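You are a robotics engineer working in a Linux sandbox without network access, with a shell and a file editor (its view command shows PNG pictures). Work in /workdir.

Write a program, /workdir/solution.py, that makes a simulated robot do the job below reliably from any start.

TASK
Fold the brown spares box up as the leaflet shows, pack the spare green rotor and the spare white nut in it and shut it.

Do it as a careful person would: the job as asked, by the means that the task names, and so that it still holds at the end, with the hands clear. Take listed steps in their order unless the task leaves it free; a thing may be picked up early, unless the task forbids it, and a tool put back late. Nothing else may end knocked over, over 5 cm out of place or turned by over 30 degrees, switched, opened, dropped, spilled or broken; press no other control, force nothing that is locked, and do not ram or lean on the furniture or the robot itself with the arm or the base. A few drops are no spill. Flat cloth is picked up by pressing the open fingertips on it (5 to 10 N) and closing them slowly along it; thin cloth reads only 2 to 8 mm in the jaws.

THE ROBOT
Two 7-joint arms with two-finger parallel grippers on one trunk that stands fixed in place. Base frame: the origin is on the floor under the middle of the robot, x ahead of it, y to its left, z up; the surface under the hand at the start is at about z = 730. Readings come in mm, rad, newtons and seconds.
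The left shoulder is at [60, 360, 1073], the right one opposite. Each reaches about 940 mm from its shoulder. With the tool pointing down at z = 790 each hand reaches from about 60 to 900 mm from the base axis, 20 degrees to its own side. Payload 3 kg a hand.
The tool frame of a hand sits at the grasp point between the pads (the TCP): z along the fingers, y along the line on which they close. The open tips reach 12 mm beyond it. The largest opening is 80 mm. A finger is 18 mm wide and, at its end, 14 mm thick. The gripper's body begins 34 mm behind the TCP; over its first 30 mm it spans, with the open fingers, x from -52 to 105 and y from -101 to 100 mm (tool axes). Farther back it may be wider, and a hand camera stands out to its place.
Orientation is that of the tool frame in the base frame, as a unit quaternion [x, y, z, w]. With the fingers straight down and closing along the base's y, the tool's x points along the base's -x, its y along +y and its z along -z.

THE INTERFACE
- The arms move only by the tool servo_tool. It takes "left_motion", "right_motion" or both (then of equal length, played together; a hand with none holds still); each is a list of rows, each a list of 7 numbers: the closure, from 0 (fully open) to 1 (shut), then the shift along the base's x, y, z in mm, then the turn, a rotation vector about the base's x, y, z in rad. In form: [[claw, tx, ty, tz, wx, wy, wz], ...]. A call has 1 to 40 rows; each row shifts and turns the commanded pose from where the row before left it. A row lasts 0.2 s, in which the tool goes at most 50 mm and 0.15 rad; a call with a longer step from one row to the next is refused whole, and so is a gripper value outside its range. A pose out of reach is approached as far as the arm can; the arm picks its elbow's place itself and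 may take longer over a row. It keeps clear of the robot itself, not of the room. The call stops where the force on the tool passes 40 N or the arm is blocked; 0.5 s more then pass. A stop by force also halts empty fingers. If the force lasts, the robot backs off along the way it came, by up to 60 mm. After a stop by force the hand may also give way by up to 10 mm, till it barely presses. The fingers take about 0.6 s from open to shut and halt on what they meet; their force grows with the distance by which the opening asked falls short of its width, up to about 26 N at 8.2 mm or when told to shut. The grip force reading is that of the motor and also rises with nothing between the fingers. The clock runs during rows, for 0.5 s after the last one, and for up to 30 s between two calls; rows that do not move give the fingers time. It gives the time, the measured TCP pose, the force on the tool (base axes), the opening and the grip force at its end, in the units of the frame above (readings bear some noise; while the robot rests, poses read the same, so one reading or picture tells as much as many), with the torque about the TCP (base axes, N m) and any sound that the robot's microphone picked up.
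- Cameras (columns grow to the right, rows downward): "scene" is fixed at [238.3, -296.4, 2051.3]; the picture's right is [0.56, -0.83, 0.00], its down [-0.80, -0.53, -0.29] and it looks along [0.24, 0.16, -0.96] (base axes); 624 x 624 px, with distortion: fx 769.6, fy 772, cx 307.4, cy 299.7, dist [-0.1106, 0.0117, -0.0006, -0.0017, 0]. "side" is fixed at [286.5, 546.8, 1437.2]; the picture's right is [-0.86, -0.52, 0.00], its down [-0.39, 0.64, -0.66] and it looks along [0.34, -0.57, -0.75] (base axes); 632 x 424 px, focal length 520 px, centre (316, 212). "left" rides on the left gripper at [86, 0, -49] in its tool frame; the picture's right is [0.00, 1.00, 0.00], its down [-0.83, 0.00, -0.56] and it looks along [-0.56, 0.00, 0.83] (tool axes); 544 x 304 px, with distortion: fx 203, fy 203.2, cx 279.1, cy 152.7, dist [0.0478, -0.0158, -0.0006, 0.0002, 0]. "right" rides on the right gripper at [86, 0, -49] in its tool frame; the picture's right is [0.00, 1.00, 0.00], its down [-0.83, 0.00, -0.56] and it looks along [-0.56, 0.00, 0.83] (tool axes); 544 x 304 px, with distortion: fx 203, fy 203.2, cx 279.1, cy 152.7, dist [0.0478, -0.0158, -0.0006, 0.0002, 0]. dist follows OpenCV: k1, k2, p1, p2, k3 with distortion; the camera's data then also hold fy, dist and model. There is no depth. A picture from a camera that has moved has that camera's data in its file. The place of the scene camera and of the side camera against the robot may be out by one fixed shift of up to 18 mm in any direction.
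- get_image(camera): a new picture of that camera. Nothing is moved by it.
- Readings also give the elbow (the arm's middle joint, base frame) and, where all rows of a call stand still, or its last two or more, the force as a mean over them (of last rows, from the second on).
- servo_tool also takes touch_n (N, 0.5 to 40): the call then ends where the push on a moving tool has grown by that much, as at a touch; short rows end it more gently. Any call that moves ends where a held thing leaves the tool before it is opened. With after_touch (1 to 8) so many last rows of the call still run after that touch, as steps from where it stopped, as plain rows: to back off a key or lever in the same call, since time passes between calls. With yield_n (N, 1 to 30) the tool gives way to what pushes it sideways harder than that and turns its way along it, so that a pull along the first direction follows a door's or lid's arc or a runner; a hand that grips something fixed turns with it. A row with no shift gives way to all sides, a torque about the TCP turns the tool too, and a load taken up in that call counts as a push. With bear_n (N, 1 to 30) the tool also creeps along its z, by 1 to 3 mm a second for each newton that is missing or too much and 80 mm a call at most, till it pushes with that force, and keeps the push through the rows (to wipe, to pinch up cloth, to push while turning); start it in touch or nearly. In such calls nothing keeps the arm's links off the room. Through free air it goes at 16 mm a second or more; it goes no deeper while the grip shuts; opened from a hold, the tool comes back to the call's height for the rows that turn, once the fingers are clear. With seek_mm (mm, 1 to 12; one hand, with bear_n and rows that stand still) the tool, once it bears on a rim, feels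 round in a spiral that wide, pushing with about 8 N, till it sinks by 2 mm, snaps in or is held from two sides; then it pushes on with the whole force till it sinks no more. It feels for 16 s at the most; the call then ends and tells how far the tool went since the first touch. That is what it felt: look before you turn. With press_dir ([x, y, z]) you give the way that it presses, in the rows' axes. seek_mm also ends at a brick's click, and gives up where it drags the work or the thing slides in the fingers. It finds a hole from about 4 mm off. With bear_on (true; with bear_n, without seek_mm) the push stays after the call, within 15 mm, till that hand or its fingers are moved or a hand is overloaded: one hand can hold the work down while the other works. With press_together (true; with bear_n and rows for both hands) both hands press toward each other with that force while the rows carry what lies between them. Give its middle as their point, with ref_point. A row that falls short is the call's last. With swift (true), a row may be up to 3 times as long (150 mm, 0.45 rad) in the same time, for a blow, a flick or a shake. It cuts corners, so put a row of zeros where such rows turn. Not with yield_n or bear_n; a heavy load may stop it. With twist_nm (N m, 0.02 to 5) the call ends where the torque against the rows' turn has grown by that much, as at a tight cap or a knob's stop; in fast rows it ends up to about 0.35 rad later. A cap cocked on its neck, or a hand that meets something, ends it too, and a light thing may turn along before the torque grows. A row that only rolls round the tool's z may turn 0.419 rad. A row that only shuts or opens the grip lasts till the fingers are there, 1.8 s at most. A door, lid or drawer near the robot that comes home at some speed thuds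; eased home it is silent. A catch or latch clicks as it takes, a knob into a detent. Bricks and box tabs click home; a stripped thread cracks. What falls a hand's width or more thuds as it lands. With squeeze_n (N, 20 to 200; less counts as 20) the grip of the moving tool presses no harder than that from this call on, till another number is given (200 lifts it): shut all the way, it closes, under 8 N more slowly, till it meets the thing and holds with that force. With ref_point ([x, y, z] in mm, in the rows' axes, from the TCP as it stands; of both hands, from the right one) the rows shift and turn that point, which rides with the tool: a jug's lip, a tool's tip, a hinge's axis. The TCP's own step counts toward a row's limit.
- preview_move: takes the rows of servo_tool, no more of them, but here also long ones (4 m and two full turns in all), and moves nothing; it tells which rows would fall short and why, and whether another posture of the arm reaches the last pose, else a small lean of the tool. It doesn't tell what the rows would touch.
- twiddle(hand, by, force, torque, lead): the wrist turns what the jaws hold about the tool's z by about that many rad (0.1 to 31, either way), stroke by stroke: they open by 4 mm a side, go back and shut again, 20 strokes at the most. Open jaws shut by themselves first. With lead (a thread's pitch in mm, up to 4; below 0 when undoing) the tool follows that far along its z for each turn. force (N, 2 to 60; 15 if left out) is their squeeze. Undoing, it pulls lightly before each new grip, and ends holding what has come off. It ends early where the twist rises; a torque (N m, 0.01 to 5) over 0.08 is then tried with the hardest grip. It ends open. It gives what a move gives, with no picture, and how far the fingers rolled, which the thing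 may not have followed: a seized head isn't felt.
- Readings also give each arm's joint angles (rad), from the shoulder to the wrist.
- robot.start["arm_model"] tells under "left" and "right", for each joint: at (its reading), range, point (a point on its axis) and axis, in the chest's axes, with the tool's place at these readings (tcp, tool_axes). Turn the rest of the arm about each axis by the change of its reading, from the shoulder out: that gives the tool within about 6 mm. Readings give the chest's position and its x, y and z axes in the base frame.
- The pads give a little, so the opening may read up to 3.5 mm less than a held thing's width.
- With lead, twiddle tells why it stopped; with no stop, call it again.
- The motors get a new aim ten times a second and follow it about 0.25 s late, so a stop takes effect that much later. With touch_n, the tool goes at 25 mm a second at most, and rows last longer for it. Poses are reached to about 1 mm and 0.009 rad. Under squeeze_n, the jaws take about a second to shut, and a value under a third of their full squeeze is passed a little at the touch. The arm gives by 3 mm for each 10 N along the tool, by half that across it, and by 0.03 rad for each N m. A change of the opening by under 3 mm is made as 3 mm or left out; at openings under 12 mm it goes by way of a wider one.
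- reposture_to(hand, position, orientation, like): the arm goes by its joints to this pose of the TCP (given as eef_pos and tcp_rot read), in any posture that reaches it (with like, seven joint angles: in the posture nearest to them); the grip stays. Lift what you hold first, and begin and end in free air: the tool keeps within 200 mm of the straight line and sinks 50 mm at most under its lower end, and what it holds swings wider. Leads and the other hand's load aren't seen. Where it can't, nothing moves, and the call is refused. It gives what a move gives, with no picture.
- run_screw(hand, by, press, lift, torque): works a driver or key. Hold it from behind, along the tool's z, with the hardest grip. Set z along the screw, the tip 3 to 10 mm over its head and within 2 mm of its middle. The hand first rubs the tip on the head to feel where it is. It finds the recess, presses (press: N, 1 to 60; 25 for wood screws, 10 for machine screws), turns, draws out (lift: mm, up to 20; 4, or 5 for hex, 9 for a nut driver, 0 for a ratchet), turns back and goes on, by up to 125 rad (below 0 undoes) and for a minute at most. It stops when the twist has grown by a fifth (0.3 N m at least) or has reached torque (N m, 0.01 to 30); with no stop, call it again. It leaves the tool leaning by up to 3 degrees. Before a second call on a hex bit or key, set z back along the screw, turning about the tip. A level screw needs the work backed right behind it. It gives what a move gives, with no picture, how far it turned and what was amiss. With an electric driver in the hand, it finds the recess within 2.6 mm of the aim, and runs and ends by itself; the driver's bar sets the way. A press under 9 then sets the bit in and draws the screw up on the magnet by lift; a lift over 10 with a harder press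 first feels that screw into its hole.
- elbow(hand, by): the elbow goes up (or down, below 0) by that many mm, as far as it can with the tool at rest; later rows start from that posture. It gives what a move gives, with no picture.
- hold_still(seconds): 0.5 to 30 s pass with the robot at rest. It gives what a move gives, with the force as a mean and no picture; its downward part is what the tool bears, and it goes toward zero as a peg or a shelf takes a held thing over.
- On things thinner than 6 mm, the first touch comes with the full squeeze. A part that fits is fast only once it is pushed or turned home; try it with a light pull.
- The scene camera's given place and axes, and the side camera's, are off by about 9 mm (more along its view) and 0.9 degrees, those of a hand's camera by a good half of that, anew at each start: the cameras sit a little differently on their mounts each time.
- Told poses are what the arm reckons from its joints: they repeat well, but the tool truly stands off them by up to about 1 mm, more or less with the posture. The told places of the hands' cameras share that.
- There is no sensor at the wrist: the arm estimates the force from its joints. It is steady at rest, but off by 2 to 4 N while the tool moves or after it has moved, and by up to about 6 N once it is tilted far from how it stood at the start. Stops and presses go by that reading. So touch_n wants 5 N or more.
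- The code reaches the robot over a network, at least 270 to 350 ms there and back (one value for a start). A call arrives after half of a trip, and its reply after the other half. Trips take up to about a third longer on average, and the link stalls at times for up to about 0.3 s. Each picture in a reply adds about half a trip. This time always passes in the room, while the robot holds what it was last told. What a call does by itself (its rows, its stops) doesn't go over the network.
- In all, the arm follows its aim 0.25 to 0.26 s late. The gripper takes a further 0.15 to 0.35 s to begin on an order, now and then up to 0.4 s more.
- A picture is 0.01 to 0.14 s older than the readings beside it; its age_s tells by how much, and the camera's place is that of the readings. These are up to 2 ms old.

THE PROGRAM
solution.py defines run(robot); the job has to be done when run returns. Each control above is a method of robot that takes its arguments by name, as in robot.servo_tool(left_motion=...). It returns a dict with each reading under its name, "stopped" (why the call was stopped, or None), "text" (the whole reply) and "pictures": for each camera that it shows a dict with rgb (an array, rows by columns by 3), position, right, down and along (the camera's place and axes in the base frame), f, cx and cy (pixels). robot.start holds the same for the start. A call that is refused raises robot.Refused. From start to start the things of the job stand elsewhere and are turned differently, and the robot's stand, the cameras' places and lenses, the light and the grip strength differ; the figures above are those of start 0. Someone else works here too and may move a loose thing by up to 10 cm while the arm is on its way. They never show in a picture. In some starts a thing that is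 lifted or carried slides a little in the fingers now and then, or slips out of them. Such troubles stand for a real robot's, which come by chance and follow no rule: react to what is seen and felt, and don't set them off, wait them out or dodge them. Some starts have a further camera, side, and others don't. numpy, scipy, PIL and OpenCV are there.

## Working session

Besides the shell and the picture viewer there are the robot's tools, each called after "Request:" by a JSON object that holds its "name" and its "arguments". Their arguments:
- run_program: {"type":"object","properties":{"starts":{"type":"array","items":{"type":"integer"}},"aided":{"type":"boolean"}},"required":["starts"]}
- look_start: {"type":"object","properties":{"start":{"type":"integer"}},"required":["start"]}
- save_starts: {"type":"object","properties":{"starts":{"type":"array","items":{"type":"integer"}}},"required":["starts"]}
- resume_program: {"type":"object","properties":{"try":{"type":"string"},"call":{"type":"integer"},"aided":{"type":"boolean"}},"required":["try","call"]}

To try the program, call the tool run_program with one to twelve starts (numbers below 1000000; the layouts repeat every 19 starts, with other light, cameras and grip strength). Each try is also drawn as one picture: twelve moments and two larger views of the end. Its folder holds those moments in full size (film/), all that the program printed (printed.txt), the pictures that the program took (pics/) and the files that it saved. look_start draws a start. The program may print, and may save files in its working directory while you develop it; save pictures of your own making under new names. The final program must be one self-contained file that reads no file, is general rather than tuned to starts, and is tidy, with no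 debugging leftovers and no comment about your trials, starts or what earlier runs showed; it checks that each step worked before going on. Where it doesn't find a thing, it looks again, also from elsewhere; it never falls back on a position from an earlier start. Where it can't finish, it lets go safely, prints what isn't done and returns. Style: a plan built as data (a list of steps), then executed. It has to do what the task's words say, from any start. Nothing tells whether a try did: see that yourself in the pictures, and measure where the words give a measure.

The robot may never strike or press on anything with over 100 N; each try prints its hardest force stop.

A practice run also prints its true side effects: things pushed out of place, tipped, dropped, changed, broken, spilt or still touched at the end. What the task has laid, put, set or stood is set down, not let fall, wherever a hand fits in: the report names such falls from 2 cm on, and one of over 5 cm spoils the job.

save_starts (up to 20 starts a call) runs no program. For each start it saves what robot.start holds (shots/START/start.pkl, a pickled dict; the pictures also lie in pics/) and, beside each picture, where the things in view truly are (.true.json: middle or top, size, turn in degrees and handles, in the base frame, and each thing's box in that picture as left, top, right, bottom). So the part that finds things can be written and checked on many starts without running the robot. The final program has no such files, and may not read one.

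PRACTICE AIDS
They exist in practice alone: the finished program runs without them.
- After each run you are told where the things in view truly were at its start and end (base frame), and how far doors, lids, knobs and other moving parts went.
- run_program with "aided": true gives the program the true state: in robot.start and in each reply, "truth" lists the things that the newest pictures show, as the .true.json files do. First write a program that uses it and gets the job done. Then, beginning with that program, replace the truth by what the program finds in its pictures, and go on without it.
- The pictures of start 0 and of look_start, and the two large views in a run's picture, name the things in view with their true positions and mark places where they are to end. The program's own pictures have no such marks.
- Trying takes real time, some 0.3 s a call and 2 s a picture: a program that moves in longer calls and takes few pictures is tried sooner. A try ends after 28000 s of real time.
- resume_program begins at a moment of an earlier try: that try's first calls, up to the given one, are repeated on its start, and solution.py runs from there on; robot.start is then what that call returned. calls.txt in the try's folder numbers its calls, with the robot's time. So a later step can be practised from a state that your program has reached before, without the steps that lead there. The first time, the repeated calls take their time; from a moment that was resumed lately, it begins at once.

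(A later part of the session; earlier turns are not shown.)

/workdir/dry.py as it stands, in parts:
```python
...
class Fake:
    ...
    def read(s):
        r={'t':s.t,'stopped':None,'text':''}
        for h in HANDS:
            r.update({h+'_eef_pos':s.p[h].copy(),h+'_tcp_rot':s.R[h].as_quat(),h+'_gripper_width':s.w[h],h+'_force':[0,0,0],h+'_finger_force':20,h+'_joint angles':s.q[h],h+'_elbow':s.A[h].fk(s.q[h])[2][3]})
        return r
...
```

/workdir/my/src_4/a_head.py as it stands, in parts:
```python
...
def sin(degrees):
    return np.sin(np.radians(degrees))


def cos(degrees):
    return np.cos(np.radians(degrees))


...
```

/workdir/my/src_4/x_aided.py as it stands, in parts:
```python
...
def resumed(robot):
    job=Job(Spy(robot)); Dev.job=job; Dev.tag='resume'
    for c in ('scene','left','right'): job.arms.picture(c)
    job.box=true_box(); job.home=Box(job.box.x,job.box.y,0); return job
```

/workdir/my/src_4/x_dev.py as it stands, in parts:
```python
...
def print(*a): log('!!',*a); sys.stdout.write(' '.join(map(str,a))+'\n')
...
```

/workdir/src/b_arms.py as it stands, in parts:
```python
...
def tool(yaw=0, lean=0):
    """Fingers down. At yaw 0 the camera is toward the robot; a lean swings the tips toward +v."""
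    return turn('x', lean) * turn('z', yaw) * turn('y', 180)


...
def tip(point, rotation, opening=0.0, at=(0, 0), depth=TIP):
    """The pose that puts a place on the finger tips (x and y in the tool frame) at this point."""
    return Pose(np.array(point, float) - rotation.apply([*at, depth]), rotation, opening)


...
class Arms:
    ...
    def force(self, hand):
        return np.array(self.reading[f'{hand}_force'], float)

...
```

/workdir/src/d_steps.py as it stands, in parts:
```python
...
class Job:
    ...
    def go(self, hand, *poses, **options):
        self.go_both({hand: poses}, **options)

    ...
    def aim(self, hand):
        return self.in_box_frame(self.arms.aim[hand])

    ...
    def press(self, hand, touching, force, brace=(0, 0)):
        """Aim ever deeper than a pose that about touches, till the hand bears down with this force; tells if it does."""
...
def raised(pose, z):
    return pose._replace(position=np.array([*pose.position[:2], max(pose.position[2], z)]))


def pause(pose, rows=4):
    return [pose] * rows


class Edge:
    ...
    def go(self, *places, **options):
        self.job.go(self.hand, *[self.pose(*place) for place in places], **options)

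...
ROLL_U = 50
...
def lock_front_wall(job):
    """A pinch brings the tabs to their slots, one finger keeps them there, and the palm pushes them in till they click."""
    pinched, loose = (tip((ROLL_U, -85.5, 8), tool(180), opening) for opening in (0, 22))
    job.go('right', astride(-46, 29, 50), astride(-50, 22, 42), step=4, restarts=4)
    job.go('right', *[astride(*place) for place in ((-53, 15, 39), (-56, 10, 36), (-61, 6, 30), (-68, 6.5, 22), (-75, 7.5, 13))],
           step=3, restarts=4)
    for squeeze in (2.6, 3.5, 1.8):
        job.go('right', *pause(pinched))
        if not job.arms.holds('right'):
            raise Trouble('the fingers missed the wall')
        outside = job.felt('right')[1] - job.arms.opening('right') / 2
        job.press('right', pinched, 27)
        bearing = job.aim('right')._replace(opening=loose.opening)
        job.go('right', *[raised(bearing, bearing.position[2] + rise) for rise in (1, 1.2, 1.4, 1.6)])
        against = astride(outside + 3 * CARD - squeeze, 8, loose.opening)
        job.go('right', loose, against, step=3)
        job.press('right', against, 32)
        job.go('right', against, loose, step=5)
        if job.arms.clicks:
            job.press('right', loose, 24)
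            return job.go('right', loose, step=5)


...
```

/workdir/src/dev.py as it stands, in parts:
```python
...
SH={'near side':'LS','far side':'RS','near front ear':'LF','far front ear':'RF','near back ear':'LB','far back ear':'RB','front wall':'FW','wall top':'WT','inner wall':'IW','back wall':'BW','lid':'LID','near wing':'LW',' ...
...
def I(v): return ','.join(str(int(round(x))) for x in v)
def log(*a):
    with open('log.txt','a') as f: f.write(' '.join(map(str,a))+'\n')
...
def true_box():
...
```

```bash
cd /workdir; cat src/c_vision.py
```

```text
# ----------------------------------------------------------------------------------------------- the eyes

class View:
    """A hand camera's picture. Colours are log ratios against the card's own, so that light and cast drop out."""

    def __init__(self, picture, mount, card_colour=(0, 0)):
        self.picture, self.mount = picture, mount
        self.axes = np.array([picture['right'], picture['down'], picture['along']], float)
        red, self.shade, blue = cv2.split(np.log(cv2.GaussianBlur(picture['rgb'].astype('f4'), (0, 0), 0.8) + 2))
        self.red, self.yellow = (cv2.GaussianBlur(ratio, (0, 0), 1.0) - float(card)
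                                 for ratio, card in zip((red - self.shade, self.shade - blue), card_colour))
        rows, columns = np.indices(red.shape)
        fingers = (rows > picture['cy'] + 0.2 * picture['f']) & (abs(columns - picture['cx']) > 0.3 * picture['f'])
        self.clear = (~fingers).astype('f4')
        self.brown = ((self.red > -0.06) & (self.yellow < 0.5)).astype('f4')
        self.card = self.brown * (self.yellow > -0.08) * np.clip(1.3 - (self.red - 0.53 * self.yellow) / 0.07, 0, 1)
        self.evidence = (2 * self.card - 1) * self.clear

    @property
    def eye(self):
        return self.picture['position'] + self.mount[:3] @ self.axes

    def project(self, points, mount=None):
        mount = self.mount if mount is None else mount
        local = ((points - self.picture['position']) @ self.axes.T - mount[:3]) @ cv2.Rodrigues(np.radians(mount[3:]))[0]
        x, y = (np.clip(local[..., axis] / np.maximum(local[..., 2], 1), -1.5, 1.5) for axis in (0, 1))
        k1, k2, p1, p2, k3 = self.picture.get('dist', np.zeros(5))
        r2 = x * x + y * y
        swell = 1 + r2 * (k1 + r2 * (k2 + r2 * k3))
        x, y = x * swell + 2 * p1 * x * y + p2 * (r2 + 2 * x * x), y * swell + 2 * p2 * x * y + p1 * (r2 + 2 * y * y)
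        return np.stack([self.picture['cx'] + self.picture['f'] * x,
                         self.picture['cy'] + self.picture.get('fy', self.picture['f']) * y], -1)

    @staticmethod
    def read(image, pixels):
        """The image's values at a table of pixels, and 0 outside it."""
        return cv2.remap(image, pixels.astype('f4'), None, cv2.INTER_LINEAR)

    def edges(self, box, reach):
        """The box's rim in the picture, with the strength of the picture's edge at each pixel across it."""
        pixels, ahead, outside = (self.project(box.place(RIM.point + step, self.eye)) for step in (0, RIM.along, RIM.out))
        normals = (ahead - pixels) @ [[0, 1], [-1, 0]]
        lengths = np.linalg.norm(normals, axis=1) + 1e-9
        normals *= (np.sign(np.sum(normals * (outside - pixels), 1)) / lengths)[:, None]
        across = pixels[:, None] + normals[:, None] * np.arange(-reach - 1, reach + 2)[:, None]
        shade, card = self.read(self.shade, across), self.read(self.card, across)
        strength = abs(shade[:, 2:] - shade[:, :-2]) / 0.3 + np.maximum(0, card[:, :-2] - card[:, 2:])
        seen = box.shows(self.eye) * (self.read(self.clear, across).min(1) > 0.99)
        return Edges(pixels, normals, seen * lengths, strength)

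    def card_covered(self, box):
        """The pixels of card that the box covers, less those of anything else."""
        covered = np.zeros(self.card.shape, 'u1')
        for panel, spin, shift in zip(PANELS.values(), *box.frames()):
            corners = self.project(np.array(panel.outline) @ spin[:, :2].T + shift)
            cv2.fillPoly(covered, [np.round(8 * corners).astype('i4')], 1, shift=3)
        return float(self.evidence[covered > 0].sum())


Edges = namedtuple('Edges', 'pixels normals weights strength')


def table_grid(xs, ys, z=TABLE_Z):
    return np.stack(np.meshgrid(xs, ys, [z], indexing='ij'), -1)[:, :, 0]


def card_colour(views):
    """The commonest warm colour in the middle of the table: card is far more even than wood."""
    grid = table_grid(np.arange(420, 660, 4), np.arange(-120, 300, 4))
    red, yellow, clear = np.concatenate(
        [[view.read(image, view.project(grid)).ravel() for image in (view.red, view.yellow, view.clear)] for view in views], 1)
    middles = np.arange(0, 0.6, 0.005)
    counts = np.histogram2d(red, yellow, 2 * [np.append(middles, 0.6) - 0.0025], weights=clear)[0]
    peak = np.unravel_index(cv2.GaussianBlur(counts, (0, 0), 1.5).argmax(), counts.shape)
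    return middles[list(peak)]


def match_area(views, box):
    """Shift and turn the box, in ever finer steps, till its panels cover most card and least of all else."""
    evidence = [cv2.GaussianBlur(view.evidence, (0, 0), 2) for view in views]
    for step, count in ((16, 10), (6, 3)):
        steps, best = step * np.arange(-count, count + 1), []
        shifts = table_grid(steps, steps, 0).reshape(-1, 1, 3)
        for yaw in steps / 4:
            points = box.moved(0, 0, yaw).place(RIM.point - 6 * RIM.out)[::3] + shifts
            scores = sum(view.read(image, view.project(points)).sum(1) for view, image in zip(views, evidence))
            best.append((scores.max(), *shifts[scores.argmax(), 0, :2], yaw))
        box = box.moved(*max(best)[1:])
    for move in 2 * ((3, 0, 0), (0, 3, 0), (0, 0, 0.7)):
        box = max((box.moved(*count * np.array(move)) for count in range(-10, 11)),
                  key=lambda trial: sum(view.card_covered(trial) for view in views))
    return box


def match_edges(views, box, reaches, mounts=()):
    """Draw the box's rim onto the nearest edges; the camera mounts given are corrected along with it."""
    def trial(view, change):
        for index, mount in enumerate(mounts):
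            if mount is view.mount:
                return mount + change[3 + 6 * index:9 + 6 * index]
        return view.mount

    def misfit(change):
        moved = box.moved(*change[:3])
        gaps = [weights * np.sum((view.project(moved.place(RIM.point, view.eye), trial(view, change)) - found) * normals, 1)
                for view, (found, normals, weights) in zip(views, matches)]
        priors = [(mount + change[3 + 6 * index:9 + 6 * index]) / MOUNT_SPREAD for index, mount in enumerate(mounts)]
        return np.concatenate([np.arctan(np.concatenate(gaps)), *priors])

    for reach in reaches:
        matches, offsets = [], np.arange(-reach, reach + 1)
        for view in views:
            pixels, normals, weights, strength = view.edges(box, reach)
            liking = (strength * (1 - 0.5 * (offsets / reach) ** 2) + 1e-6) ** 8
            near = liking * (abs(offsets - offsets[liking.argmax(1), None]) <= 1)
            found = pixels + normals * (near @ offsets / near.sum(1))[:, None]
            matches.append((found, normals, np.sqrt(weights) * np.clip(strength.max(1) - 0.2, 0, 1) * 2 / reach))
        change = least_squares(misfit, np.zeros(3 + 6 * len(mounts)), max_nfev=6).x
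        box = box.moved(*change[:3])
        for index, mount in enumerate(mounts):
            mount += change[3 + 6 * index:9 + 6 * index]
    return box


MOUNT_SPREAD = np.array([3, 3, 7, 0.35, 0.35, 0.35])


def support(views, box):
    """How well the box explains the pictures: its rim lies on edges and its panels on card."""
    total = 0
    for view in views:
        edges = view.edges(box, 1)
        total += edges.weights @ (np.minimum((edges.strength * (0.7, 1, 0.7)).max(1), 1) - 0.4) + AREA * view.card_covered(box)
    return total


AREA = 0.015


def match_folds(views, box, names, turns):
    """Try these turns on each fold in turn; a panel is also turned with the next one kept in its heading."""
    moves = [{name: 1} for name in names] + [{PANELS[name].parent: 1, name: -1} for name in names
                                             if PANELS[name].parent in names and PANELS[name].outward == PANELS[PANELS[name].parent].outward]
    for move in moves:
        trials = [(box.folded({name: box.angles[name] + sign * by for name, sign in move.items()}), abs(by)) for by in turns]
        box = max((trial for trial in trials if all(map(trial[0].possible, move))),
                  key=lambda trial: support(views, trial[0]) - 0.01 * trial[1])[0]
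    return box


def fit_box(views, box, expected):
    """Fit the box from its folds as they were and as they should be now, and take the better fit."""
    fits = []
    for guess in (box, box.folded(expected))[:1 + bool(expected)]:
        guess = match_edges(views, match_area(views, guess), (8, 4))
        for turns in (range(-120, 121, 5), range(-24, 25, 4), range(-4, 5)):
            guess = match_edges(views, match_folds(views, guess, expected, turns), (3,))
        fits.append(guess)
    return max(fits, key=lambda fit: support(views, fit))


def fit_quality(views, box):
    """The share of the rim that lies on an edge, or 0 if little of it is in view."""
    edges = [view.edges(box, 2) for view in views]
    weights, strength = (np.concatenate(part) for part in zip(*[(edge.weights, edge.strength.max(1)) for edge in edges]))
    return weights @ (strength > 0.45) / max(weights.sum(), 60)


def ring(image, radius):
    return np.array([np.roll(image, (round(radius * cos(a)), round(radius * sin(a))), (0, 1)) for a in range(0, 360, 30)])


def rotor_likeness(view, pixels):
    """A dark hole with green all round it."""
    green = view.read(((view.red < -0.15) & (view.yellow > 0.25)).astype('f4'), pixels)
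    shade = view.read(view.shade, pixels)
    return cv2.GaussianBlur(ring(green, 10).min(0) * np.clip(np.median(ring(shade, 8), 0) - shade, 0, 1), (0, 0), 1.2) / 0.2


def nut_likeness(view, pixels):
    """A small colourless disc that is lighter than all round it."""
    plain = view.read(((abs(view.red + 0.16) < 0.12) & (view.yellow < -0.1)).astype('f4'), pixels)
    blue, clear = view.read(view.shade - view.yellow, pixels), view.read(view.clear, pixels)
    inner = ring(blue, 8)
    contrast = np.clip(inner.min(0) - ring(blue, 20), 0, 0.7).mean(0)
    alone = np.clip(5 * (inner.mean(0) - ring(cv2.dilate(blue, np.ones((9, 9))), 25).max(0)), 0, 1)
    return cv2.GaussianBlur(ring(plain, 6).mean(0) * ring(clear, 20).min(0) * np.minimum(contrast, alone), (0, 0), 2) / 0.3


def spot(view, likeness, middle, reach):
    """The likeliest place within so many mm (x, y) of the middle and at its height, if it is likely at all."""
    grid = table_grid(*[np.arange(centre - half - 30, centre + half + 30) for centre, half in zip(middle, reach)], middle[2])
    scores = likeness(view, view.project(grid))[30:-30, 30:-30]
    return grid[30:-30, 30:-30].reshape(-1, 3)[scores.argmax()] if scores.max() > 1 else None


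class Eyes:
    """The hand cameras, what has been learnt about their mounts and colours, and a map of what is in the way."""

    CELL, CORNER = 4, np.array([100, -500])

    def __init__(self, arms):
        self.arms = arms
        self.mounts, self.colours, self.depths = {}, {}, None

    def view(self, hand, picture=None):
        return View(picture or self.arms.picture(hand), self.mounts[hand], self.colours[hand])

    def calibrate(self, rounds, guess):
        """The flat blank, seen by each hand from two sides, shows how each camera sits on its mount."""
        for hand in HANDS:
            self.mounts[hand] = np.zeros(6)
            self.colours[hand] = card_colour([View(pictures[hand], self.mounts[hand]) for pictures in rounds])
        views = [self.view(hand, pictures[hand]) for pictures in rounds for hand in HANDS]
        box = match_edges(views, match_area(views, guess), (10, 6, 4, 2, 2), list(self.mounts.values()))
        self.chart(views)
        return box if min(fit_quality(views[:2], box), fit_quality(views[2:], box)) > GOOD_FIT else None

    def chart(self, views):
        """How deep each place lies in something that is neither table nor card; below 0, how far clear of it."""
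        grid = table_grid(*[corner + self.CELL * np.arange(320) for corner in self.CORNER])
        blocked = np.any([view.read(view.clear * (1 - view.brown), view.project(grid)) > 0.5 for view in views], 0)
        blocked = cv2.morphologyEx(blocked.astype('u1'), cv2.MORPH_OPEN, np.ones((3, 3)))
        inside, outside = (cv2.distanceTransform(image, cv2.DIST_L2, 3) for image in (blocked, 1 - blocked))
        self.depths = self.CELL * (inside - outside)

    def crowding(self, room, box):
        """By how many mm a step would be short of room or of reach with the box here; below 0, what it has to spare."""
        cells = np.clip(np.round((box.to_base(room.points)[:, :2] - self.CORNER) / self.CELL).astype(int), 0, 319)
        overreach = max(room.nearest - box.x, box.x - 612, -35 - box.y, box.y - 120, box.x + 0.6 * box.y - 648)
        return max(self.depths[tuple(cells.T)].max(), overreach)


GOOD_FIT = 0.65
Room = namedtuple('Room', 'nearest points')


def room(nearest, *patches):
    """How near to the robot a step can be done, and the patches (u from, u to, v from, v to) it needs free."""
    return Room(nearest, np.concatenate([table_grid(np.linspace(*patch[:2], 25), np.linspace(*patch[2:], 25), 0).reshape(-1, 3)
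                                         for patch in patches]))
```

```bash
cd /workdir; my/T 114 8; my/E2 114; my/S 114
```

```text
114_start44
 333 lock_ FW90.4 WT59.2 IW114.7 tab v-77.8 z4.3 w13.4 Fz6 
 334 lock_ FW90.5 WT60.2 IW119.3 tab v-82.5 z3.9 w9.2 Fz3 
 337 press FW90.5 WT60.7 IW118.8 tab v-82.4 z3.9 w9.2 Fz31 
 338 lock_ FW89.1 WT72.9 IW98.9 tab v-75.3 z3.3 w22.3 Fz22 
 341 lock_ FW90.1 WT67.5 IW112.4 tab v-82.4 z3.2 w23.1 Fz1 
 342 press FW89.8 WT72.7 IW107.2 tab v-82.2 z2.6 w22.8 Fz18 
 343 press FW89.5 WT80.9 IW99.0 tab v-82.0 z1.7 w22.4 Fz28 CLICK
 344 press FW89.5 WT81.5 IW98.5 tab v-82.1 z1.6 w22.3 Fz31 
 346 lock_ FW89.5 WT80.4 IW98.6 tab v-81.2 z1.7 w22.1 Fz1 
 354 roll_ FW89.5 WT80.6 IW98.4 tab v-81.2 z1.7 w78.4 Fz1 
114_start48
 315 lock_ FW90.4 WT73.6 IW95.3 tab v-72.8 z3.3 w17.2 Fz6 
 317 lock_ FW90.2 WT69.9 IW110.2 tab v-82.5 z2.9 w9.3 Fz3 
 318 press FW90.0 WT73.0 IW107.2 tab v-82.5 z2.5 w9.3 Fz23 
 319 press FW89.7 WT76.7 IW103.6 tab v-82.4 z2.1 w9.3 Fz27 
 321 lock_ FW90.5 WT83.5 IW95.6 tab v-81.3 z1.2 w22.4 Fz20 CLICK
 323 lock_ FW89.5 WT83.5 IW96.6 tab v-82.1 z1.4 w23.3 Fz-3 
 325 press FW89.5 WT83.6 IW96.9 tab v-82.5 z1.3 w22.8 Fz15 
 326 press FW89.5 WT88.8 IW91.6 tab v-82.3 z0.7 w22.6 Fz25 
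 327 press FW89.5 WT89.3 IW91.0 tab v-82.2 z0.6 w22.6 Fz29 
 330 lock_ FW89.4 WT88.1 IW91.0 tab v-81.2 z0.8 w22.4 Fz-0 
 331 press FW89.8 WT88.6 IW90.6 tab v-81.3 z0.7 w22.4 Fz14 
 332 press FW89.7 WT89.0 IW90.1 tab v-81.2 z0.7 w22.4 Fz23 
 334 lock_ FW89.4 WT89.1 IW90.1 tab v-81.3 z0.7 w22.4 Fz0 
114_start54
 333 lock_ FW90.2 WT56.5 IW117.7 tab v-78.2 z4.6 w13.0 Fz-1 
 334 lock_ FW90.6 WT58.5 IW120.8 tab v-82.4 z4.1 w9.0 Fz-0 
 336 press FW90.5 WT59.5 IW120.0 tab v-82.5 z4.0 w9.0 Fz18 
 337 press FW90.5 WT60.2 IW119.3 tab v-82.5 z3.9 w9.0 Fz24 
 338 lock_ FW89.2 WT70.2 IW101.5 tab v-75.4 z3.6 w22.5 Fz19 
 341 lock_ FW90.2 WT64.8 IW114.9 tab v-82.4 z3.5 w23.1 Fz-2 
 342 press FW90.1 WT67.1 IW112.8 tab v-82.5 z3.2 w22.9 Fz15 
 343 press FW89.6 WT81.1 IW99.2 tab v-82.3 z1.6 w22.3 Fz22 CLICK
 344 press FW89.5 WT81.2 IW98.9 tab v-82.2 z1.6 w22.3 Fz27 
 346 lock_ FW89.5 WT80.1 IW98.9 tab v-81.3 z1.8 w22.1 Fz-1 
 349 press FW90.1 WT80.2 IW98.8 tab v-81.2 z1.7 w22.1 Fz22 
 350 lock_ FW89.5 WT80.2 IW98.8 tab v-81.2 z1.8 w22.1 Fz0 
 354 roll_ FW89.5 WT80.2 IW98.8 tab v-81.2 z1.8 w77.9 Fz-0 
114_start55
 334 press FW90.4 WT73.3 IW96.2 tab v-73.4 z3.2 w16.6 Fz27 
 335 press FW90.5 WT72.7 IW96.9 tab v-73.5 z3.3 w16.3 Fz32 
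 384 lock_ FW89.8 WT75.0 IW93.7 tab v-72.6 z3.3 w17.7 Fz2 
 386 lock_ FW90.2 WT71.2 IW109.0 tab v-82.5 z2.7 w9.2 Fz2 
 388 press FW90.0 WT73.8 IW106.4 tab v-82.4 z2.5 w9.2 Fz20 
 389 press FW90.0 WT80.3 IW100.2 tab v-82.5 z1.7 w9.4 Fz25 CLICK
 391 lock_ FW90.5 WT88.1 IW91.0 tab v-81.2 z0.7 w22.3 Fz19 
 394 lock_ FW89.5 WT88.2 IW91.9 tab v-82.1 z0.8 w22.8 Fz-1 
 395 press FW89.5 WT88.4 IW92.1 tab v-82.4 z0.8 w22.8 Fz13 
 396 press FW89.5 WT89.6 IW90.9 tab v-82.4 z0.6 w22.5 Fz25 
 399 lock_ FW89.4 WT88.4 IW90.8 tab v-81.3 z0.8 w22.3 Fz-1 
 402 press FW89.8 WT89.7 IW89.5 tab v-81.3 z0.6 w22.3 Fz21 
114_start56
 309 lock_ FW89.8 WT52.8 IW116.1 tab v-74.0 z5.7 w17.3 Fz4 
 311 lock_ FW90.6 WT58.1 IW121.1 tab v-82.3 z4.1 w9.0 Fz0 
 312 press FW90.5 WT59.6 IW119.8 tab v-82.4 z4.0 w9.0 Fz18 
 314 press FW90.5 WT60.5 IW119.0 tab v-82.5 z3.9 w9.0 Fz23 
 314 press FW90.4 WT61.6 IW117.9 tab v-82.4 z3.8 w9.0 Fz28 
 316 lock_ FW89.9 WT72.2 IW98.7 tab v-74.6 z3.3 w22.3 Fz24 
 319 lock_ FW90.2 WT65.6 IW114.2 tab v-82.4 z3.4 w22.7 Fz-1 
 320 press FW89.8 WT72.7 IW107.2 tab v-82.2 z2.6 w22.3 Fz17 
 322 press FW89.5 WT81.1 IW98.8 tab v-82.0 z1.6 w22.3 Fz26 CLICK
 323 press FW89.5 WT81.5 IW98.3 tab v-81.9 z1.6 w22.3 Fz29 
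 325 lock_ FW89.5 WT80.5 IW98.5 tab v-81.2 z1.7 w22.0 Fz0 
 327 press FW89.7 WT80.8 IW98.3 tab v-81.3 z1.7 w22.0 Fz21 
 329 lock_ FW89.5 WT80.8 IW98.2 tab v-81.2 z1.7 w22.0 Fz-1 
 332 roll_ FW89.5 WT80.8 IW98.2 tab v-81.2 z1.7 w77.8 Fz-0 
                LS    RS    LB    RB    FW    WT    IW    BW   LID    FL    LW    RW
114_start44   89.4  89.4  89.5  89.5  89.5  78.9 100.1  88.7  93.2  86.8  90.9  90.9
114_start48   89.5  89.5  89.4  89.4  89.4  87.7  91.4  87.3  92.0  87.5  90.9  90.8
114_start54   89.4  89.4  89.6  89.6  89.5  78.7 100.3  89.7  92.4  87.8  90.7  90.7
114_start55   90.0  89.8  89.4  89.4  89.4  88.2  91.0  87.3  92.3  87.2  91.0  91.1
114_start56   89.4  89.4  89.5  89.5  89.5  80.7  98.3  89.0  93.1  86.9  90.8  91.0
114_start56
   stand far side up | slide to 535,20 [-23, -38, -42, -17, -13] | @535,19 y-0.2 err -0.2,-0.7,-0.2 q0.99 c0 | @534,18 y-0.9 err 0.0,-0.4,0.2 RS=90(92) RF=-41(-39) RB=-37(-39) q0.99 c0
   shut lid | @530,-0 y-2.6 err -0.8,-2.1,0.3 BW=83(89) LID=97(93) q0.90 c2 | !! The box is folded, packed and shut.
114_start54
   stand far side up | slide to 460,40 [-15, -15, 10, 30, 62] | @460,40 y0.0 err 1.0,-0.6,0.0 q0.98 c0 | @459,39 y-0.8 err 0.6,-0.3,-0.1 RS=90(92) RF=-40(-39) RB=-35(-39) q0.99 c0
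   turn back ears in | slide to 505,100 [19, -20, -15, -15, 17] | @506,100 y-0.2 err 0.5,-0.7,-0.2 q0.98 c0 | @506,100 y-0.2 err 0.1,0.2,-0.2 LB=79(86) RB=82(88) q0.90 c0
   roll front wall ov | [319]lock_front_wall:STOP r40 | [324]lock_front_wall:STOP r45 | [328]lock_front_wall:STOP r45 | @506,100 y-0.2 err 0.8,-0.5,-0.2 FW=86(90) WT=114(80) IW=74(99) LS=90(89) RS=90(89) LF=89(90) RF=88(90) q0.97 c2
   bend near wing up | slide to 535,20 [38, -4, 15, 34, -13] | @535,20 y0.1 err 0.7,-0.4,0.1 q0.96 c2 | @534,19 y-0.1 err 0.8,-0.3,-0.1 LW=88(91) q0.97 c2
   shut lid | @531,6 y-1.4 err 0.2,-0.1,0.4 BW=85(90) LID=96(92) q0.90 c2 | !! The box is folded, packed and shut.
114_start44
   stand far side up | slide to 440,95 [-11, 27, 30, 50, 82] | @440,96 y0.0 err 0.4,-1.4,0.0 q0.98 c0 | @440,94 y-0.5 err 0.5,-1.6,0.1 RS=90(92) RF=-39(-39) RB=-37(-39) q0.99 c0
   turn back ears in | slide to 495,90 [42, -4, -25, -5, 27] | @495,91 y0.2 err -0.1,-1.3,0.2 q0.99 c0 | @494,90 y0.1 err -0.0,-1.7,0.1 LB=91(88) RB=79(87) q0.88 c0
   bend near wing up | slide to 535,20 [56, 38, 38, 15, -13] | @535,20 y-0.1 err 0.8,-1.3,-0.1 q0.95 c2 | @534,18 y-0.4 err 0.9,-1.1,0.3 LW=89(91) q0.96 c2
   shut lid | @532,2 y-2.0 err -0.7,-0.6,0.3 BW=84(89) LID=96(93) q0.89 c2 | !! The box is folded, packed and shut.
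114_start48
   stand near side up | [38]pry:STOP r40 | @411,-62 y-19.6 err -0.7,0.6,0.3 LS=91(92) LF=-41(-40) LB=-16(-40) q0.98 c0
   stand far side up | slide to 475,-25 [-10, -10, -5, 15, 47] | @474,-24 y0.0 err -1.0,0.4,0.0 q0.98 c0 | @473,-25 y-0.8 err -0.9,0.6,-0.1 RS=91(92) RF=-41(-40) RB=-42(-40) q0.99 c0
   bend far wing up | slide to 525,5 [40, -4, 23, -9, -3] | @526,5 y0.3 err -0.5,0.3,0.3 q0.96 c2 | @527,6 y0.8 err -0.2,0.8,0.2 RW=88(91) q0.97 c2
   pack nut | !!  the nut is not where it was seen | @523,4 y0.2 err -0.2,1.0,0.2 q0.96 c2 | spot nut None 399,-359,743 | @523,4 y0.3 err 0.1,0.8,0.3 q0.96 c2
   shut lid | @521,-10 y-1.3 err -1.7,2.2,-0.2 BW=90(87) LID=89(92) q0.96 c2 | !! The box is folded, packed and shut.
114_start55
   stand far side up | slide to 495,20 [-11, -44, -25, -5, 27] | @495,21 y0.1 err -0.3,0.6,0.1 q0.98 c0 | @493,19 y-0.7 err 0.4,0.1,0.0 RS=91(92) RF=-40(-39) RB=-43(-39) q0.99 c0
   roll front wall ov | [265]engage:STOP r40 | [326]lock_front_wall:STOP rthe held thing left the tool;  | [336]lock_front_wall:STOP r40 | !!  stopped in row 3 (right hand): the force on the tool passed its li | @494,14 y-0.9 err 0.1,0.5,-0.3 FW=50(51) WT=58(51) IW=46(52) LS=91(90) RS=88(90) LF=88(88) RF=90(87) q0.94 c0 | @494,13 y-0.9 err 0.3,1.0,0.3 FW=85(89) WT=107(90) IW=81(90) LS=92(90) RS=90(90
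   bend near wing up | slide to 535,20 [31, -34, -15, -13, -13] | @534,20 y-0.1 err -0.2,0.4,-0.1 q0.96 c2 | @533,19 y-0.4 err 0.0,0.1,-0.4 LW=89(91) q0.97 c2
   shut lid | @533,5 y-2.0 err -0.3,0.8,-0.2 BW=87(87) LID=91(92) q0.97 c2 | !! The box is folded, packed and shut.
```

```bash
cd /workdir; cat > my/T2 <<'EOF'
#!/usr/bin/env python3
# my/T2 try t0 t1: all front angles between these times
import sys,glob,pickle,numpy as np
for d in sorted(glob.glob('/workdir/runs/'+sys.argv[1]+'*')):
    print(d.split('/')[-1]); f=open(d+'/data.pkl','rb'); T={}
    while True:
        try: r,aim,w=pickle.load(f)
        except EOFError: break
        for t in r.get('truth') or []: T[t['name']]=t
        if not float(sys.argv[2])<=r['t']<=float(sys.argv[3]): continue
        g=[T['brown spares box '+k]['now'] for k in ('front wall','wall top','inner wall','left side','right side','left front ear','right front ear')]
        h=np.radians(np.cumsum(g[:3])); L=np.array([48,7,49])
        print(f" {r['t']:.0f} {w[:5]}",*[f'{n}{v:.1f}' for n,v in zip('FW WT IW LS RS LF RF'.split(),g)],f"v{-89-L@np.cos(h):.1f} z{1.5+L@np.sin(h):.1f} tcp{r['right_eef_pos'][2]-730:.1f} w{r['right_gripper_width']} F",*[f'{x:.0f}' for x in r['right_force']],'T',*[f'{x:.2f}' for x in r['right_ft_torque']])
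EOF
chmod +x my/T2; my/T2 114_start44 334 352; my/T2 114_start48 317 334; my/T2 114_start55 386 402
```

```text
114_start44
 334 lock_ FW90.5 WT60.2 IW119.3 LS88.0 RS88.0 LF90.0 RF90.0 v-82.5 z3.9 tcp20.2 w9.2 F 1 2 3 T -0.06 -0.29 0.02
 336 press FW90.5 WT60.3 IW119.2 LS88.0 RS88.0 LF90.0 RF90.0 v-82.5 z3.9 tcp20.2 w9.2 F 2 1 23 T -0.18 0.25 0.14
 337 press FW90.5 WT60.7 IW118.8 LS88.0 RS88.0 LF90.0 RF90.0 v-82.4 z3.9 tcp20.1 w9.2 F 2 -0 31 T -0.18 0.62 0.21
 338 lock_ FW89.1 WT72.9 IW98.9 LS88.4 RS88.4 LF89.5 RF89.5 v-75.3 z3.3 tcp19.1 w22.3 F 5 2 22 T -0.08 0.40 0.04
 341 lock_ FW90.1 WT67.5 IW112.4 LS88.4 RS88.4 LF89.7 RF89.7 v-82.4 z3.2 tcp19.5 w23.1 F 0 5 1 T -0.13 -0.03 -0.06
 342 press FW89.8 WT72.7 IW107.2 LS88.5 RS88.5 LF89.6 RF89.6 v-82.2 z2.6 tcp19.2 w22.8 F 0 5 18 T -0.04 0.19 -0.15
 343 press FW89.5 WT80.9 IW99.0 LS88.8 RS88.8 LF89.6 RF89.6 v-82.0 z1.7 tcp18.1 w22.4 F 2 7 28 T -0.06 0.37 -0.18
 344 press FW89.5 WT81.5 IW98.5 LS88.8 RS88.8 LF89.6 RF89.6 v-82.1 z1.6 tcp18.0 w22.3 F 1 6 31 T -0.01 0.38 -0.18
 346 lock_ FW89.5 WT80.4 IW98.6 LS88.8 RS88.8 LF89.6 RF89.6 v-81.2 z1.7 tcp19.8 w22.1 F 0 -1 1 T -0.01 -0.04 -0.10
 348 press FW89.9 WT80.5 IW98.5 LS88.8 RS88.8 LF89.9 RF89.9 v-81.2 z1.7 tcp18.1 w22.1 F 1 -0 16 T -0.07 0.20 -0.10
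 349 press FW89.7 WT80.6 IW98.4 LS88.8 RS88.8 LF89.7 RF89.7 v-81.2 z1.7 tcp18.1 w22.1 F 0 -0 23 T -0.06 0.21 -0.16
 351 lock_ FW89.5 WT80.6 IW98.4 LS88.8 RS88.8 LF89.6 RF89.6 v-81.2 z1.7 tcp19.3 w22.1 F -0 -1 1 T -0.05 -0.07 -0.07
114_start48
 318 press FW90.0 WT73.0 IW107.2 LS88.7 RS88.7 LF89.6 RF89.6 v-82.5 z2.5 tcp19.1 w9.3 F 2 -4 23 T 0.06 0.17 0.09
 319 press FW89.7 WT76.7 IW103.6 LS88.7 RS88.7 LF89.6 RF89.6 v-82.4 z2.1 tcp18.7 w9.3 F 5 -3 27 T 0.02 0.06 0.02
 321 lock_ FW90.5 WT83.5 IW95.6 LS88.9 RS88.9 LF90.5 RF90.5 v-81.3 z1.2 tcp17.5 w22.4 F 8 -0 20 T 0.13 0.57 0.00
 323 lock_ FW89.5 WT83.5 IW96.6 LS88.9 RS88.9 LF89.6 RF89.6 v-82.1 z1.4 tcp19.9 w23.3 F 1 5 -3 T -0.04 0.09 -0.08
 325 press FW89.5 WT83.6 IW96.9 LS88.9 RS88.9 LF89.6 RF89.6 v-82.5 z1.3 tcp18.0 w22.8 F 0 2 15 T 0.24 0.26 -0.08
 326 press FW89.5 WT88.8 IW91.6 LS89.1 RS89.1 LF89.6 RF89.6 v-82.3 z0.7 tcp17.0 w22.6 F 2 4 25 T 0.21 0.46 -0.11
 327 press FW89.5 WT89.3 IW91.0 LS89.1 RS89.1 LF89.6 RF89.6 v-82.2 z0.6 tcp16.9 w22.6 F 2 3 29 T 0.24 0.49 -0.12
 330 lock_ FW89.4 WT88.1 IW91.0 LS89.2 RS89.2 LF89.6 RF89.6 v-81.2 z0.8 tcp20.5 w22.4 F -1 -1 -0 T 0.06 -0.07 -0.05
 331 press FW89.8 WT88.6 IW90.6 LS89.2 RS89.2 LF89.7 RF89.7 v-81.3 z0.7 tcp17.2 w22.4 F 0 -1 14 T 0.13 0.19 0.04
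 332 press FW89.7 WT89.0 IW90.1 LS89.2 RS89.2 LF89.6 RF89.6 v-81.2 z0.7 tcp17.1 w22.4 F 0 0 23 T 0.07 0.30 0.02
 334 lock_ FW89.4 WT89.1 IW90.1 LS89.2 RS89.2 LF89.6 RF89.6 v-81.3 z0.7 tcp19.4 w22.4 F -1 -1 0 T 0.04 -0.05 -0.04
114_start55
 386 lock_ FW90.2 WT71.2 IW109.0 LS89.9 RS89.8 LF89.7 RF89.7 v-82.5 z2.7 tcp19.4 w9.2 F 1 -5 2 T -0.04 -0.04 0.05
 388 press FW90.0 WT73.8 IW106.4 LS89.9 RS89.8 LF89.6 RF89.6 v-82.4 z2.5 tcp19.1 w9.2 F -0 -6 20 T -0.07 0.18 0.05
 389 press FW90.0 WT80.3 IW100.2 LS89.9 RS89.8 LF89.6 RF89.6 v-82.5 z1.7 tcp18.2 w9.4 F 0 -6 25 T -0.12 0.10 0.06
 391 lock_ FW90.5 WT88.1 IW91.0 LS89.9 RS89.8 LF90.1 RF90.0 v-81.2 z0.7 tcp17.0 w22.3 F 2 -2 19 T 0.19 0.12 0.18
 394 lock_ FW89.5 WT88.2 IW91.9 LS89.9 RS89.8 LF89.6 RF89.6 v-82.1 z0.8 tcp20.3 w22.8 F -0 3 -1 T 0.03 -0.07 0.04
 395 press FW89.5 WT88.4 IW92.1 LS89.9 RS89.8 LF89.6 RF89.6 v-82.4 z0.8 tcp17.0 w22.8 F -2 2 13 T 0.17 -0.14 0.12
 396 press FW89.5 WT89.6 IW90.9 LS89.9 RS89.8 LF89.6 RF89.6 v-82.4 z0.6 tcp16.8 w22.5 F -1 2 25 T 0.18 0.09 0.14
 399 lock_ FW89.4 WT88.4 IW90.8 LS89.9 RS89.8 LF89.6 RF89.6 v-81.3 z0.8 tcp19.7 w22.3 F 0 -1 -1 T -0.25 -0.16 0.23
 400 press FW89.4 WT88.4 IW90.8 LS89.9 RS89.8 LF89.6 RF89.6 v-81.3 z0.8 tcp16.9 w22.3 F -1 -2 11 T 0.14 0.04 0.11
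 402 press FW89.8 WT89.7 IW89.5 LS89.9 RS89.8 LF89.6 RF89.6 v-81.3 z0.6 tcp16.7 w22.3 F -2 -1 21 T 0.07 0.13 0.03
```

```bash
cd /workdir; my/C 351 114_start44; my/C 329 114_start56; my/C 350 114_start54; cat > src/t.py <<'EOF'
def run(robot):
    job=resumed(robot,'114_start44')
    def st(tag):
        a=true_box().angles; log('##',tag,*[f"{SH[n]}{a[n]:.1f}" for n in ('front wall','wall top','inner wall','near side','far side')],I(job.arms.force('right')))
    pinched, loose = (tip((ROLL_U, -85.5, 8), tool(180), opening) for opening in (0, 22))
    st('start')
    job.go('right',loose); job.press('right',loose,36); st('press36')
    job.go('right',loose,step=5); st('up')
    job.go('right', *pause(pinched)); st('pinch')
    job.press('right', pinched, 27); st('pinch press')
    bearing = job.aim('right')._replace(opening=loose.opening)
    job.go('right', *[raised(bearing, bearing.position[2] + rise) for rise in (1, 1.2, 1.4, 1.6)]); st('open')
    job.go('right',loose,step=5); st('up')
    for u in (0,-30):
        l=tip((u,-85.5,8),tool(180),22)
        job.go('right',l); job.press('right',l,33); st(f'press u{u}')
        job.go('right',l,step=5); st('up')
EOF
./B t
```

```text
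157 350.6 s servo_tool
144 328.6 s servo_tool
159 350.2 s servo_tool
```

Request:
{"name": "resume_program", "arguments": {"try": "114_start44", "call": 157, "aided": true}}

```text
start 44: the program crashed; ended at 364 s after 11 calls; force stops 1, the hardest at 40 N; side effects: spares box is still touched; spares box lid is still touched; spares box roll is still touched; picture: runs/115_start44/film.png
truly, at the start (base frame, mm): brown spares box middle [511.0, 91.0, 731.0], turned -6.0 degrees; spare green rotor middle [403.0, -259.0, 746.0], turned 165.0 degrees; brown spares box inside top [511.0, 93.0, 733.0], turned -6.0 degrees; spare white nut middle [475.0, -195.0, 743.0], turned 135.0 degrees; brown spares box back wall middle [522.0, 204.0, 731.0], turned to -0.0 degrees (shut 90.0, open 0.0); brown spares box right back ear middle [642.0, 191.0, 731.0], turned to 0.0 degrees (shut 90.0, open 0.0); brown spares box lid middle [533.0, 312.0, 731.0], turned to 0.0 degrees (shut 90.0, open 0.0); brown spares box right lid wing middle [644.0, 303.0, 731.0], turned to 0.0 degrees (shut 90.0, open 0.0); grey tray middle [431.0, -239.0, 735.0], turned 135.0 degrees; brown spares box right side middle [631.0, 79.0, 731.0], turned to 0.0 degrees (shut 90.0, open 0.0); brown spares box left back ear middle [402.0, 216.0, 731.0], turned to 0.0 degrees (shut 90.0, open 0.0); yellow t-shirt middle [829.0, -353.0, 765.0], its own corners (two of the hem, then the upper outer ends) [[910.0, -358.0, 732.0], [834.0, -376.0, 731.0], [813.0, -255.0, 731.0], [890.0, -426.0, 733.0]], the middle of its top edge [737.0, -300.0, 732.0], 17% lying open; brown spares box left lid wing middle [424.0, 326.0, 731.0], turned to 0.0 degrees (shut 90.0, open 0.0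); brown spares box left side middle [391.0, 104.0, 731.0], turned to 0.0 degrees (shut 90.0, open 0.0); brown spares box lid flap middle [544.0, 414.0, 731.0], turned to 0.0 degrees (shut 90.0, open 0.0); brown spares box inner wall middle [494.0, -75.0, 731.0], turned to -0.0 degrees (shut 90.0, open 0.0)
truly, at the end (base frame, mm): brown spares box middle [494.0, 91.0, 731.0], turned 0.0 degrees; spare green rotor middle [403.0, -259.0, 746.0], turned 165.0 degrees; brown spares box inside top [494.0, 93.0, 733.0], turned 0.0 degrees; spare white nut middle [475.0, -195.0, 743.0], turned 135.0 degrees; brown spares box right front ear middle [562.0, 5.0, 756.0], turned to 89.6 degrees (shut 90.0, open 0.0); brown spares box back wall middle [494.0, 204.0, 731.0], turned to -0.0 degrees (shut 90.0, open 0.0); brown spares box inner wall middle [494.0, 9.0, 756.0], turned to 89.3 degrees (shut 90.0, open 0.0); brown spares box front wall middle [494.0, 2.0, 756.0], turned to 89.4 degrees (shut 90.0, open 0.0); brown spares box wall top middle [494.0, 5.0, 780.0], turned to 89.9 degrees (shut 90.0, open 0.0); brown spares box left back ear middle [424.0, 178.0, 756.0], turned to 87.4 degrees (shut 90.0, open 0.0); brown spares box right back ear middle [564.0, 178.0, 756.0], turned to 87.1 degrees (shut 90.0, open 0.0); brown spares box right side middle [591.0, 91.0, 756.0], turned to 89.3 degrees (shut 90.0, open 0.0); brown spares box lid middle [494.0, 312.0, 731.0], turned to 0.0 degrees (shut 90.0, open 0.0); brown spares box left front ear middle [427.0, 5.0, 756.0], turned to 89.6 degrees (shut 90.0, open 0.0); brown spares box left lid wing middle [384.0, 315.0, 732.0], turned to 0.1 degrees (shut 90.0, open 0.0); brown spares box left side middle [397.0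, 91.0, 756.0], turned to 89.3 degrees (shut 90.0, open 0.0)
truly, parts that move: brown spares box back wall turns from 90 (shut) to 0 (open) degrees: -0 at the start, -0.2 to 3.6 on the way, -0 at the end; brown spares box right back ear turns from 90 (shut) to 0 (open) degrees: 0 at the start, -77.9 to 168.4 on the way, 87.1 at the end; brown spares box lid turns from 90 (shut) to 0 (open) degrees: 0 at the start, 0 to 0.1 on the way, 0 at the end; brown spares box right lid wing turns from 90 (shut) to 0 (open) degrees: 0 at the start, 0 to 0.1 on the way, 0.1 at the end; brown spares box right side turns from 90 (shut) to 0 (open) degrees: 0 at the start, 0 to 160.8 on the way, 89.3 at the end; brown spares box left back ear turns from 90 (shut) to 0 (open) degrees: 0 at the start, -78.9 to 169.4 on the way, 87.4 at the end; brown spares box left lid wing turns from 90 (shut) to 0 (open) degrees: 0 at the start, 0 to 0.1 on the way, 0.1 at the end; brown spares box left side turns from 90 (shut) to 0 (open) degrees: 0 at the start, 0 to 161.5 on the way, 89.3 at the end
Traceback (most recent call last):
  File "solution.py", line 1304, in run
    job.go('right', *[raised(bearing, bearing.position[2] + rise) for rise in (1, 1.2, 1.4, 1.6)]); st('open')
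    ~~~~~~^^^^^^^^^^^^^^^^^^^^^^^^^^^^^^^^^^^^^^^^^^^^^^^^^^^^^^^^^^^^^^^^^^^^^^^^^^^^^^^^^^^^^^^^
  File "solution.py", line 619, in go
    self.go_both({hand: poses}, **options)
    ~~~~~~~~~~~~^^^^^^^^^^^^^^^^^^^^^^^^^^
  File "solution.py", line 622, in go_both
    self.arms.play({hand: [self.box.carry(pose) for pose in poses] for hand, poses in paths.items()}, **options)
    ~~~~~~~~~~~~~~^^^^^^^^^^^^^^^^^^^^^^^^^^^^^^^^^^^^^^^^^^^^^^^^^^^^^^^^^^^^^^^^^^^^^^^^^^^^^^^^^^^^^^^^^^^^^^
  File "solution.py", line 280, in play
    self.recover(paths, restarts, 'squeeze_n' not in options if 'left the tool' in stopped else step <= 12)
    ~~~~~~~~~~~~^^^^^^^^^^^^^^^^^^^^^^^^^^^^^^^^^^^^^^^^^^^^^^^^^^^^^^^^^^^^^^^^^^^^^^^^^^^^^^^^^^^^^^^^^^^
  File "solution.py", line 306, in recover
    raise Trouble(stopped)
<run_path>.Trouble: stopped in row 2 (right hand): the force on the tool passed its limit at 40 N (the readings are from after the stop); the commanded pose is now the measured one
```

```bash
cd /workdir; cut -c1-170 runs/115*/log.txt; my/T2 115 0 999
```

```text
## start FW89.5 WT80.6 IW98.4 LS88.8 RS88.8 0,-1,1
[353] run  (l F -3,6,28) R 50,-86,20 e 0,0,0 F 0,-1,1 w22.1 | FW=90 WT=81 IW=98 RS=89 RF=90 RB=87 LS=89 LF=90 LB=87 L:body-LB-1
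[355] press  R 50,-85,18 e 2,2,8 F 0,-1,17 w22.1 | L:body-LB-1 R:body-WT-0 R:body-IW-0
[356] press  R 50,-85,17 e 4,4,15 F 2,0,30 w22.1 | WT=89 IW=90 L:body-LB-1
## press36 FW89.9 WT89.1 IW90.1 LS89.2 RS89.2 2,0,30
[358] run  R 50,-86,20 e 0,0,1 F 0,-1,0 w22.1 | L:body-LB-1
## up FW89.4 WT89.1 IW90.1 LS89.2 RS89.2 0,-1,0
[360] run  R 50,-86,20 e 0,-1,0 F 0,-4,1 w9.4 | IW=92 L:body-LB-1
## pinch FW90.0 WT88.9 IW91.7 LS89.2 RS89.2 0,-4,1
[362] press  R 50,-86,20 e 3,1,10 F 0,-4,21 w9.4 | L:body-LB-1
[362] press  R 50,-86,20 e 3,2,13 F 0,-4,25 w9.4 | L:body-LB-1
## pinch press FW90.0 WT88.9 IW91.7 LS89.2 RS89.2 0,-4,25
[364] run  (l F -1,3,1) R 49,-86,17 e 2,2,9 F 1,-1,1 w22.4 stopped in row 2 (right hand): the force on the tool passed its limit at 40 N | IW=89 L:body-LB-1 R:body-WT-0 R
115_start44
 353 run FW89.5 WT80.6 IW98.4 LS88.8 RS88.8 LF89.6 RF89.6 v-81.2 z1.7 tcp19.8 w22.1 F -0 -1 1 T -0.07 -0.07 -0.07
 355 press FW89.9 WT80.7 IW98.4 LS88.8 RS88.8 LF89.9 RF89.9 v-81.3 z1.7 tcp18.0 w22.1 F 0 -1 17 T -0.01 0.14 -0.06
 356 press FW89.9 WT89.1 IW90.1 LS89.2 RS89.2 LF89.6 RF89.6 v-81.3 z0.6 tcp17.3 w22.1 F 2 0 30 T -0.08 0.28 -0.09
 358 run FW89.4 WT89.1 IW90.1 LS89.2 RS89.2 LF89.6 RF89.6 v-81.3 z0.7 tcp20.4 w22.1 F 0 -1 0 T -0.04 -0.14 -0.04
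 360 run FW90.0 WT88.9 IW91.7 LS89.2 RS89.2 LF89.6 RF89.6 v-82.5 z0.6 tcp20.0 w9.4 F -0 -4 1 T -0.14 -0.10 0.01
 362 press FW89.9 WT88.9 IW91.7 LS89.2 RS89.2 LF89.6 RF89.6 v-82.5 z0.6 tcp20.0 w9.4 F -0 -4 21 T -0.17 0.04 -0.04
 362 press FW90.0 WT88.9 IW91.7 LS89.2 RS89.2 LF89.6 RF89.6 v-82.5 z0.6 tcp19.7 w9.4 F 0 -4 25 T -0.22 -0.03 -0.03
 364 run FW89.4 WT89.9 IW89.3 LS89.3 RS89.3 LF89.6 RF89.6 v-81.3 z0.6 tcp17.1 w22.4 F 1 -1 1 T -0.16 0.00 0.01
```

```bash
cd /workdir; python3 - <<'EOF'
p='src/d_steps.py'; s=open(p).read()
s=s.replace("""            job.press('right', loose, 24)
""","""            job.press('right', loose._replace(position=loose.position - (0, 0, 2)), 36)
""")
open(p,'w').write(s)
EOF
cat > src/t.py <<'EOF'
def run(robot):
    job=resumed(robot,'114_start54')
    def st(tag):
        a=true_box().angles; log('##',tag,*[f"{SH[n]}{a[n]:.1f}" for n in ('front wall','wall top','inner wall','near side','far side')],I(job.arms.force('right')))
    pinched, loose = (tip((ROLL_U, -85.5, 8), tool(180), opening) for opening in (0, 22))
    st('start')
    job.go('right',loose); job.press('right', loose._replace(position=loose.position - (0, 0, 2)), 36); st('press36')
    job.go('right',loose,step=5); st('up')
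EOF
./B t
```

```text
(no output)
```

Request:
{"name": "resume_program", "arguments": {"try": "114_start54", "call": 159, "aided": true}}

```text
start 54: the program ran to its end; ended at 357 s after 7 calls; force stops 3, the hardest at 45 N; side effects: spares box is still touched; spares box lid is still touched; picture: runs/116_start54/film.png
truly, at the start (base frame, mm): brown spares box middle [474.0, 76.0, 731.0], turned 14.0 degrees; spare green rotor middle [504.0, -333.0, 746.0], turned -25.0 degrees; brown spares box inside top [474.0, 78.0, 733.0], turned 14.0 degrees; spare white nut middle [422.0, -383.0, 743.0], turned -55.0 degrees; grey tray middle [473.0, -347.0, 735.0], turned -55.0 degrees; brown spares box right side middle [591.0, 106.0, 731.0], turned to 0.0 degrees (shut 90.0, open 0.0); brown spares box right back ear middle [563.0, 215.0, 731.0], turned to 0.0 degrees (shut 90.0, open 0.0); spares box leaflet middle [804.0, 89.0, 863.0], turned -86.0 degrees; brown spares box back wall middle [446.0, 186.0, 731.0], turned to -0.0 degrees (shut 90.0, open 0.0); brown spares box right front ear middle [619.0, -6.0, 731.0], turned to -0.0 degrees (shut 90.0, open 0.0); brown spares box right lid wing middle [526.0, 321.0, 731.0], turned to 0.0 degrees (shut 90.0, open 0.0); brown spares box front wall middle [502.0, -34.0, 731.0], turned to -0.0 degrees (shut 90.0, open 0.0); brown spares box lid middle [420.0, 291.0, 731.0], turned to 0.0 degrees (shut 90.0, open 0.0); brown spares box wall top middle [508.0, -60.0, 731.0], turned to -0.0 degrees (shut 90.0, open 0.0); brown spares box inner wall middle [515.0, -86.0, 731.0], turned to -0.0 degrees (shut 90.0, open 0.0); brown spares box left side middle [357.0, 47.0, 731.0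], turned to 0.0 degrees (shut 90.0, open 0.0)
truly, at the end (base frame, mm): brown spares box middle [506.0, 101.0, 731.0], turned 0.0 degrees; spare green rotor middle [504.0, -333.0, 746.0], turned -25.0 degrees; brown spares box inside top [506.0, 103.0, 733.0], turned 0.0 degrees; spare white nut middle [422.0, -383.0, 743.0], turned -55.0 degrees; brown spares box right front ear middle [573.0, 15.0, 756.0], turned to 89.6 degrees (shut 90.0, open 0.0); brown spares box back wall middle [506.0, 215.0, 731.0], turned to -0.0 degrees (shut 90.0, open 0.0); brown spares box front wall middle [505.0, 12.0, 756.0], turned to 89.4 degrees (shut 90.0, open 0.0); brown spares box inner wall middle [505.0, 19.0, 756.0], turned to 90.6 degrees (shut 90.0, open 0.0); brown spares box wall top middle [505.0, 15.0, 780.0], turned to 88.6 degrees (shut 90.0, open 0.0); brown spares box left back ear middle [436.0, 189.0, 756.0], turned to 86.1 degrees (shut 90.0, open 0.0); brown spares box right back ear middle [576.0, 188.0, 756.0], turned to 87.5 degrees (shut 90.0, open 0.0); brown spares box right side middle [603.0, 101.0, 756.0], turned to 89.2 degrees (shut 90.0, open 0.0); brown spares box lid middle [507.0, 323.0, 731.0], turned to 0.0 degrees (shut 90.0, open 0.0); brown spares box left front ear middle [438.0, 16.0, 756.0], turned to 89.6 degrees (shut 90.0, open 0.0); brown spares box left side middle [409.0, 102.0, 756.0], turned to 89.2 degrees (shut 90.0, open 0.0); brown spares box left lid wing middle [396.0, 326.0, 732.0], turned to 0.1 degrees (shut 90.0, open 0.0)
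truly, parts that move: brown spares box right side turns from 90 (shut) to 0 (open) degrees: 0 at the start, 0 to 160.9 on the way, 89.2 at the end; brown spares box right back ear turns from 90 (shut) to 0 (open) degrees: 0 at the start, -78.2 to 169.7 on the way, 87.5 at the end; brown spares box back wall turns from 90 (shut) to 0 (open) degrees: -0 at the start, -0.2 to 3.6 on the way, -0 at the end; brown spares box right front ear turns from 90 (shut) to 0 (open) degrees: -0 at the start, -78.2 to 165.6 on the way, 89.6 at the end; brown spares box right lid wing turns from 90 (shut) to 0 (open) degrees: 0 at the start, 0 to 0 on the way, 0 at the end; brown spares box front wall turns from 90 (shut) to 0 (open) degrees: -0 at the start, -0 to 91.5 on the way, 89.4 at the end; brown spares box lid turns from 90 (shut) to 0 (open) degrees: 0 at the start, 0 to 0.1 on the way, 0 at the end; brown spares box wall top turns from 90 (shut) to 0 (open) degrees: -0 at the start, -0.7 to 88.6 on the way, 88.6 at the end
```

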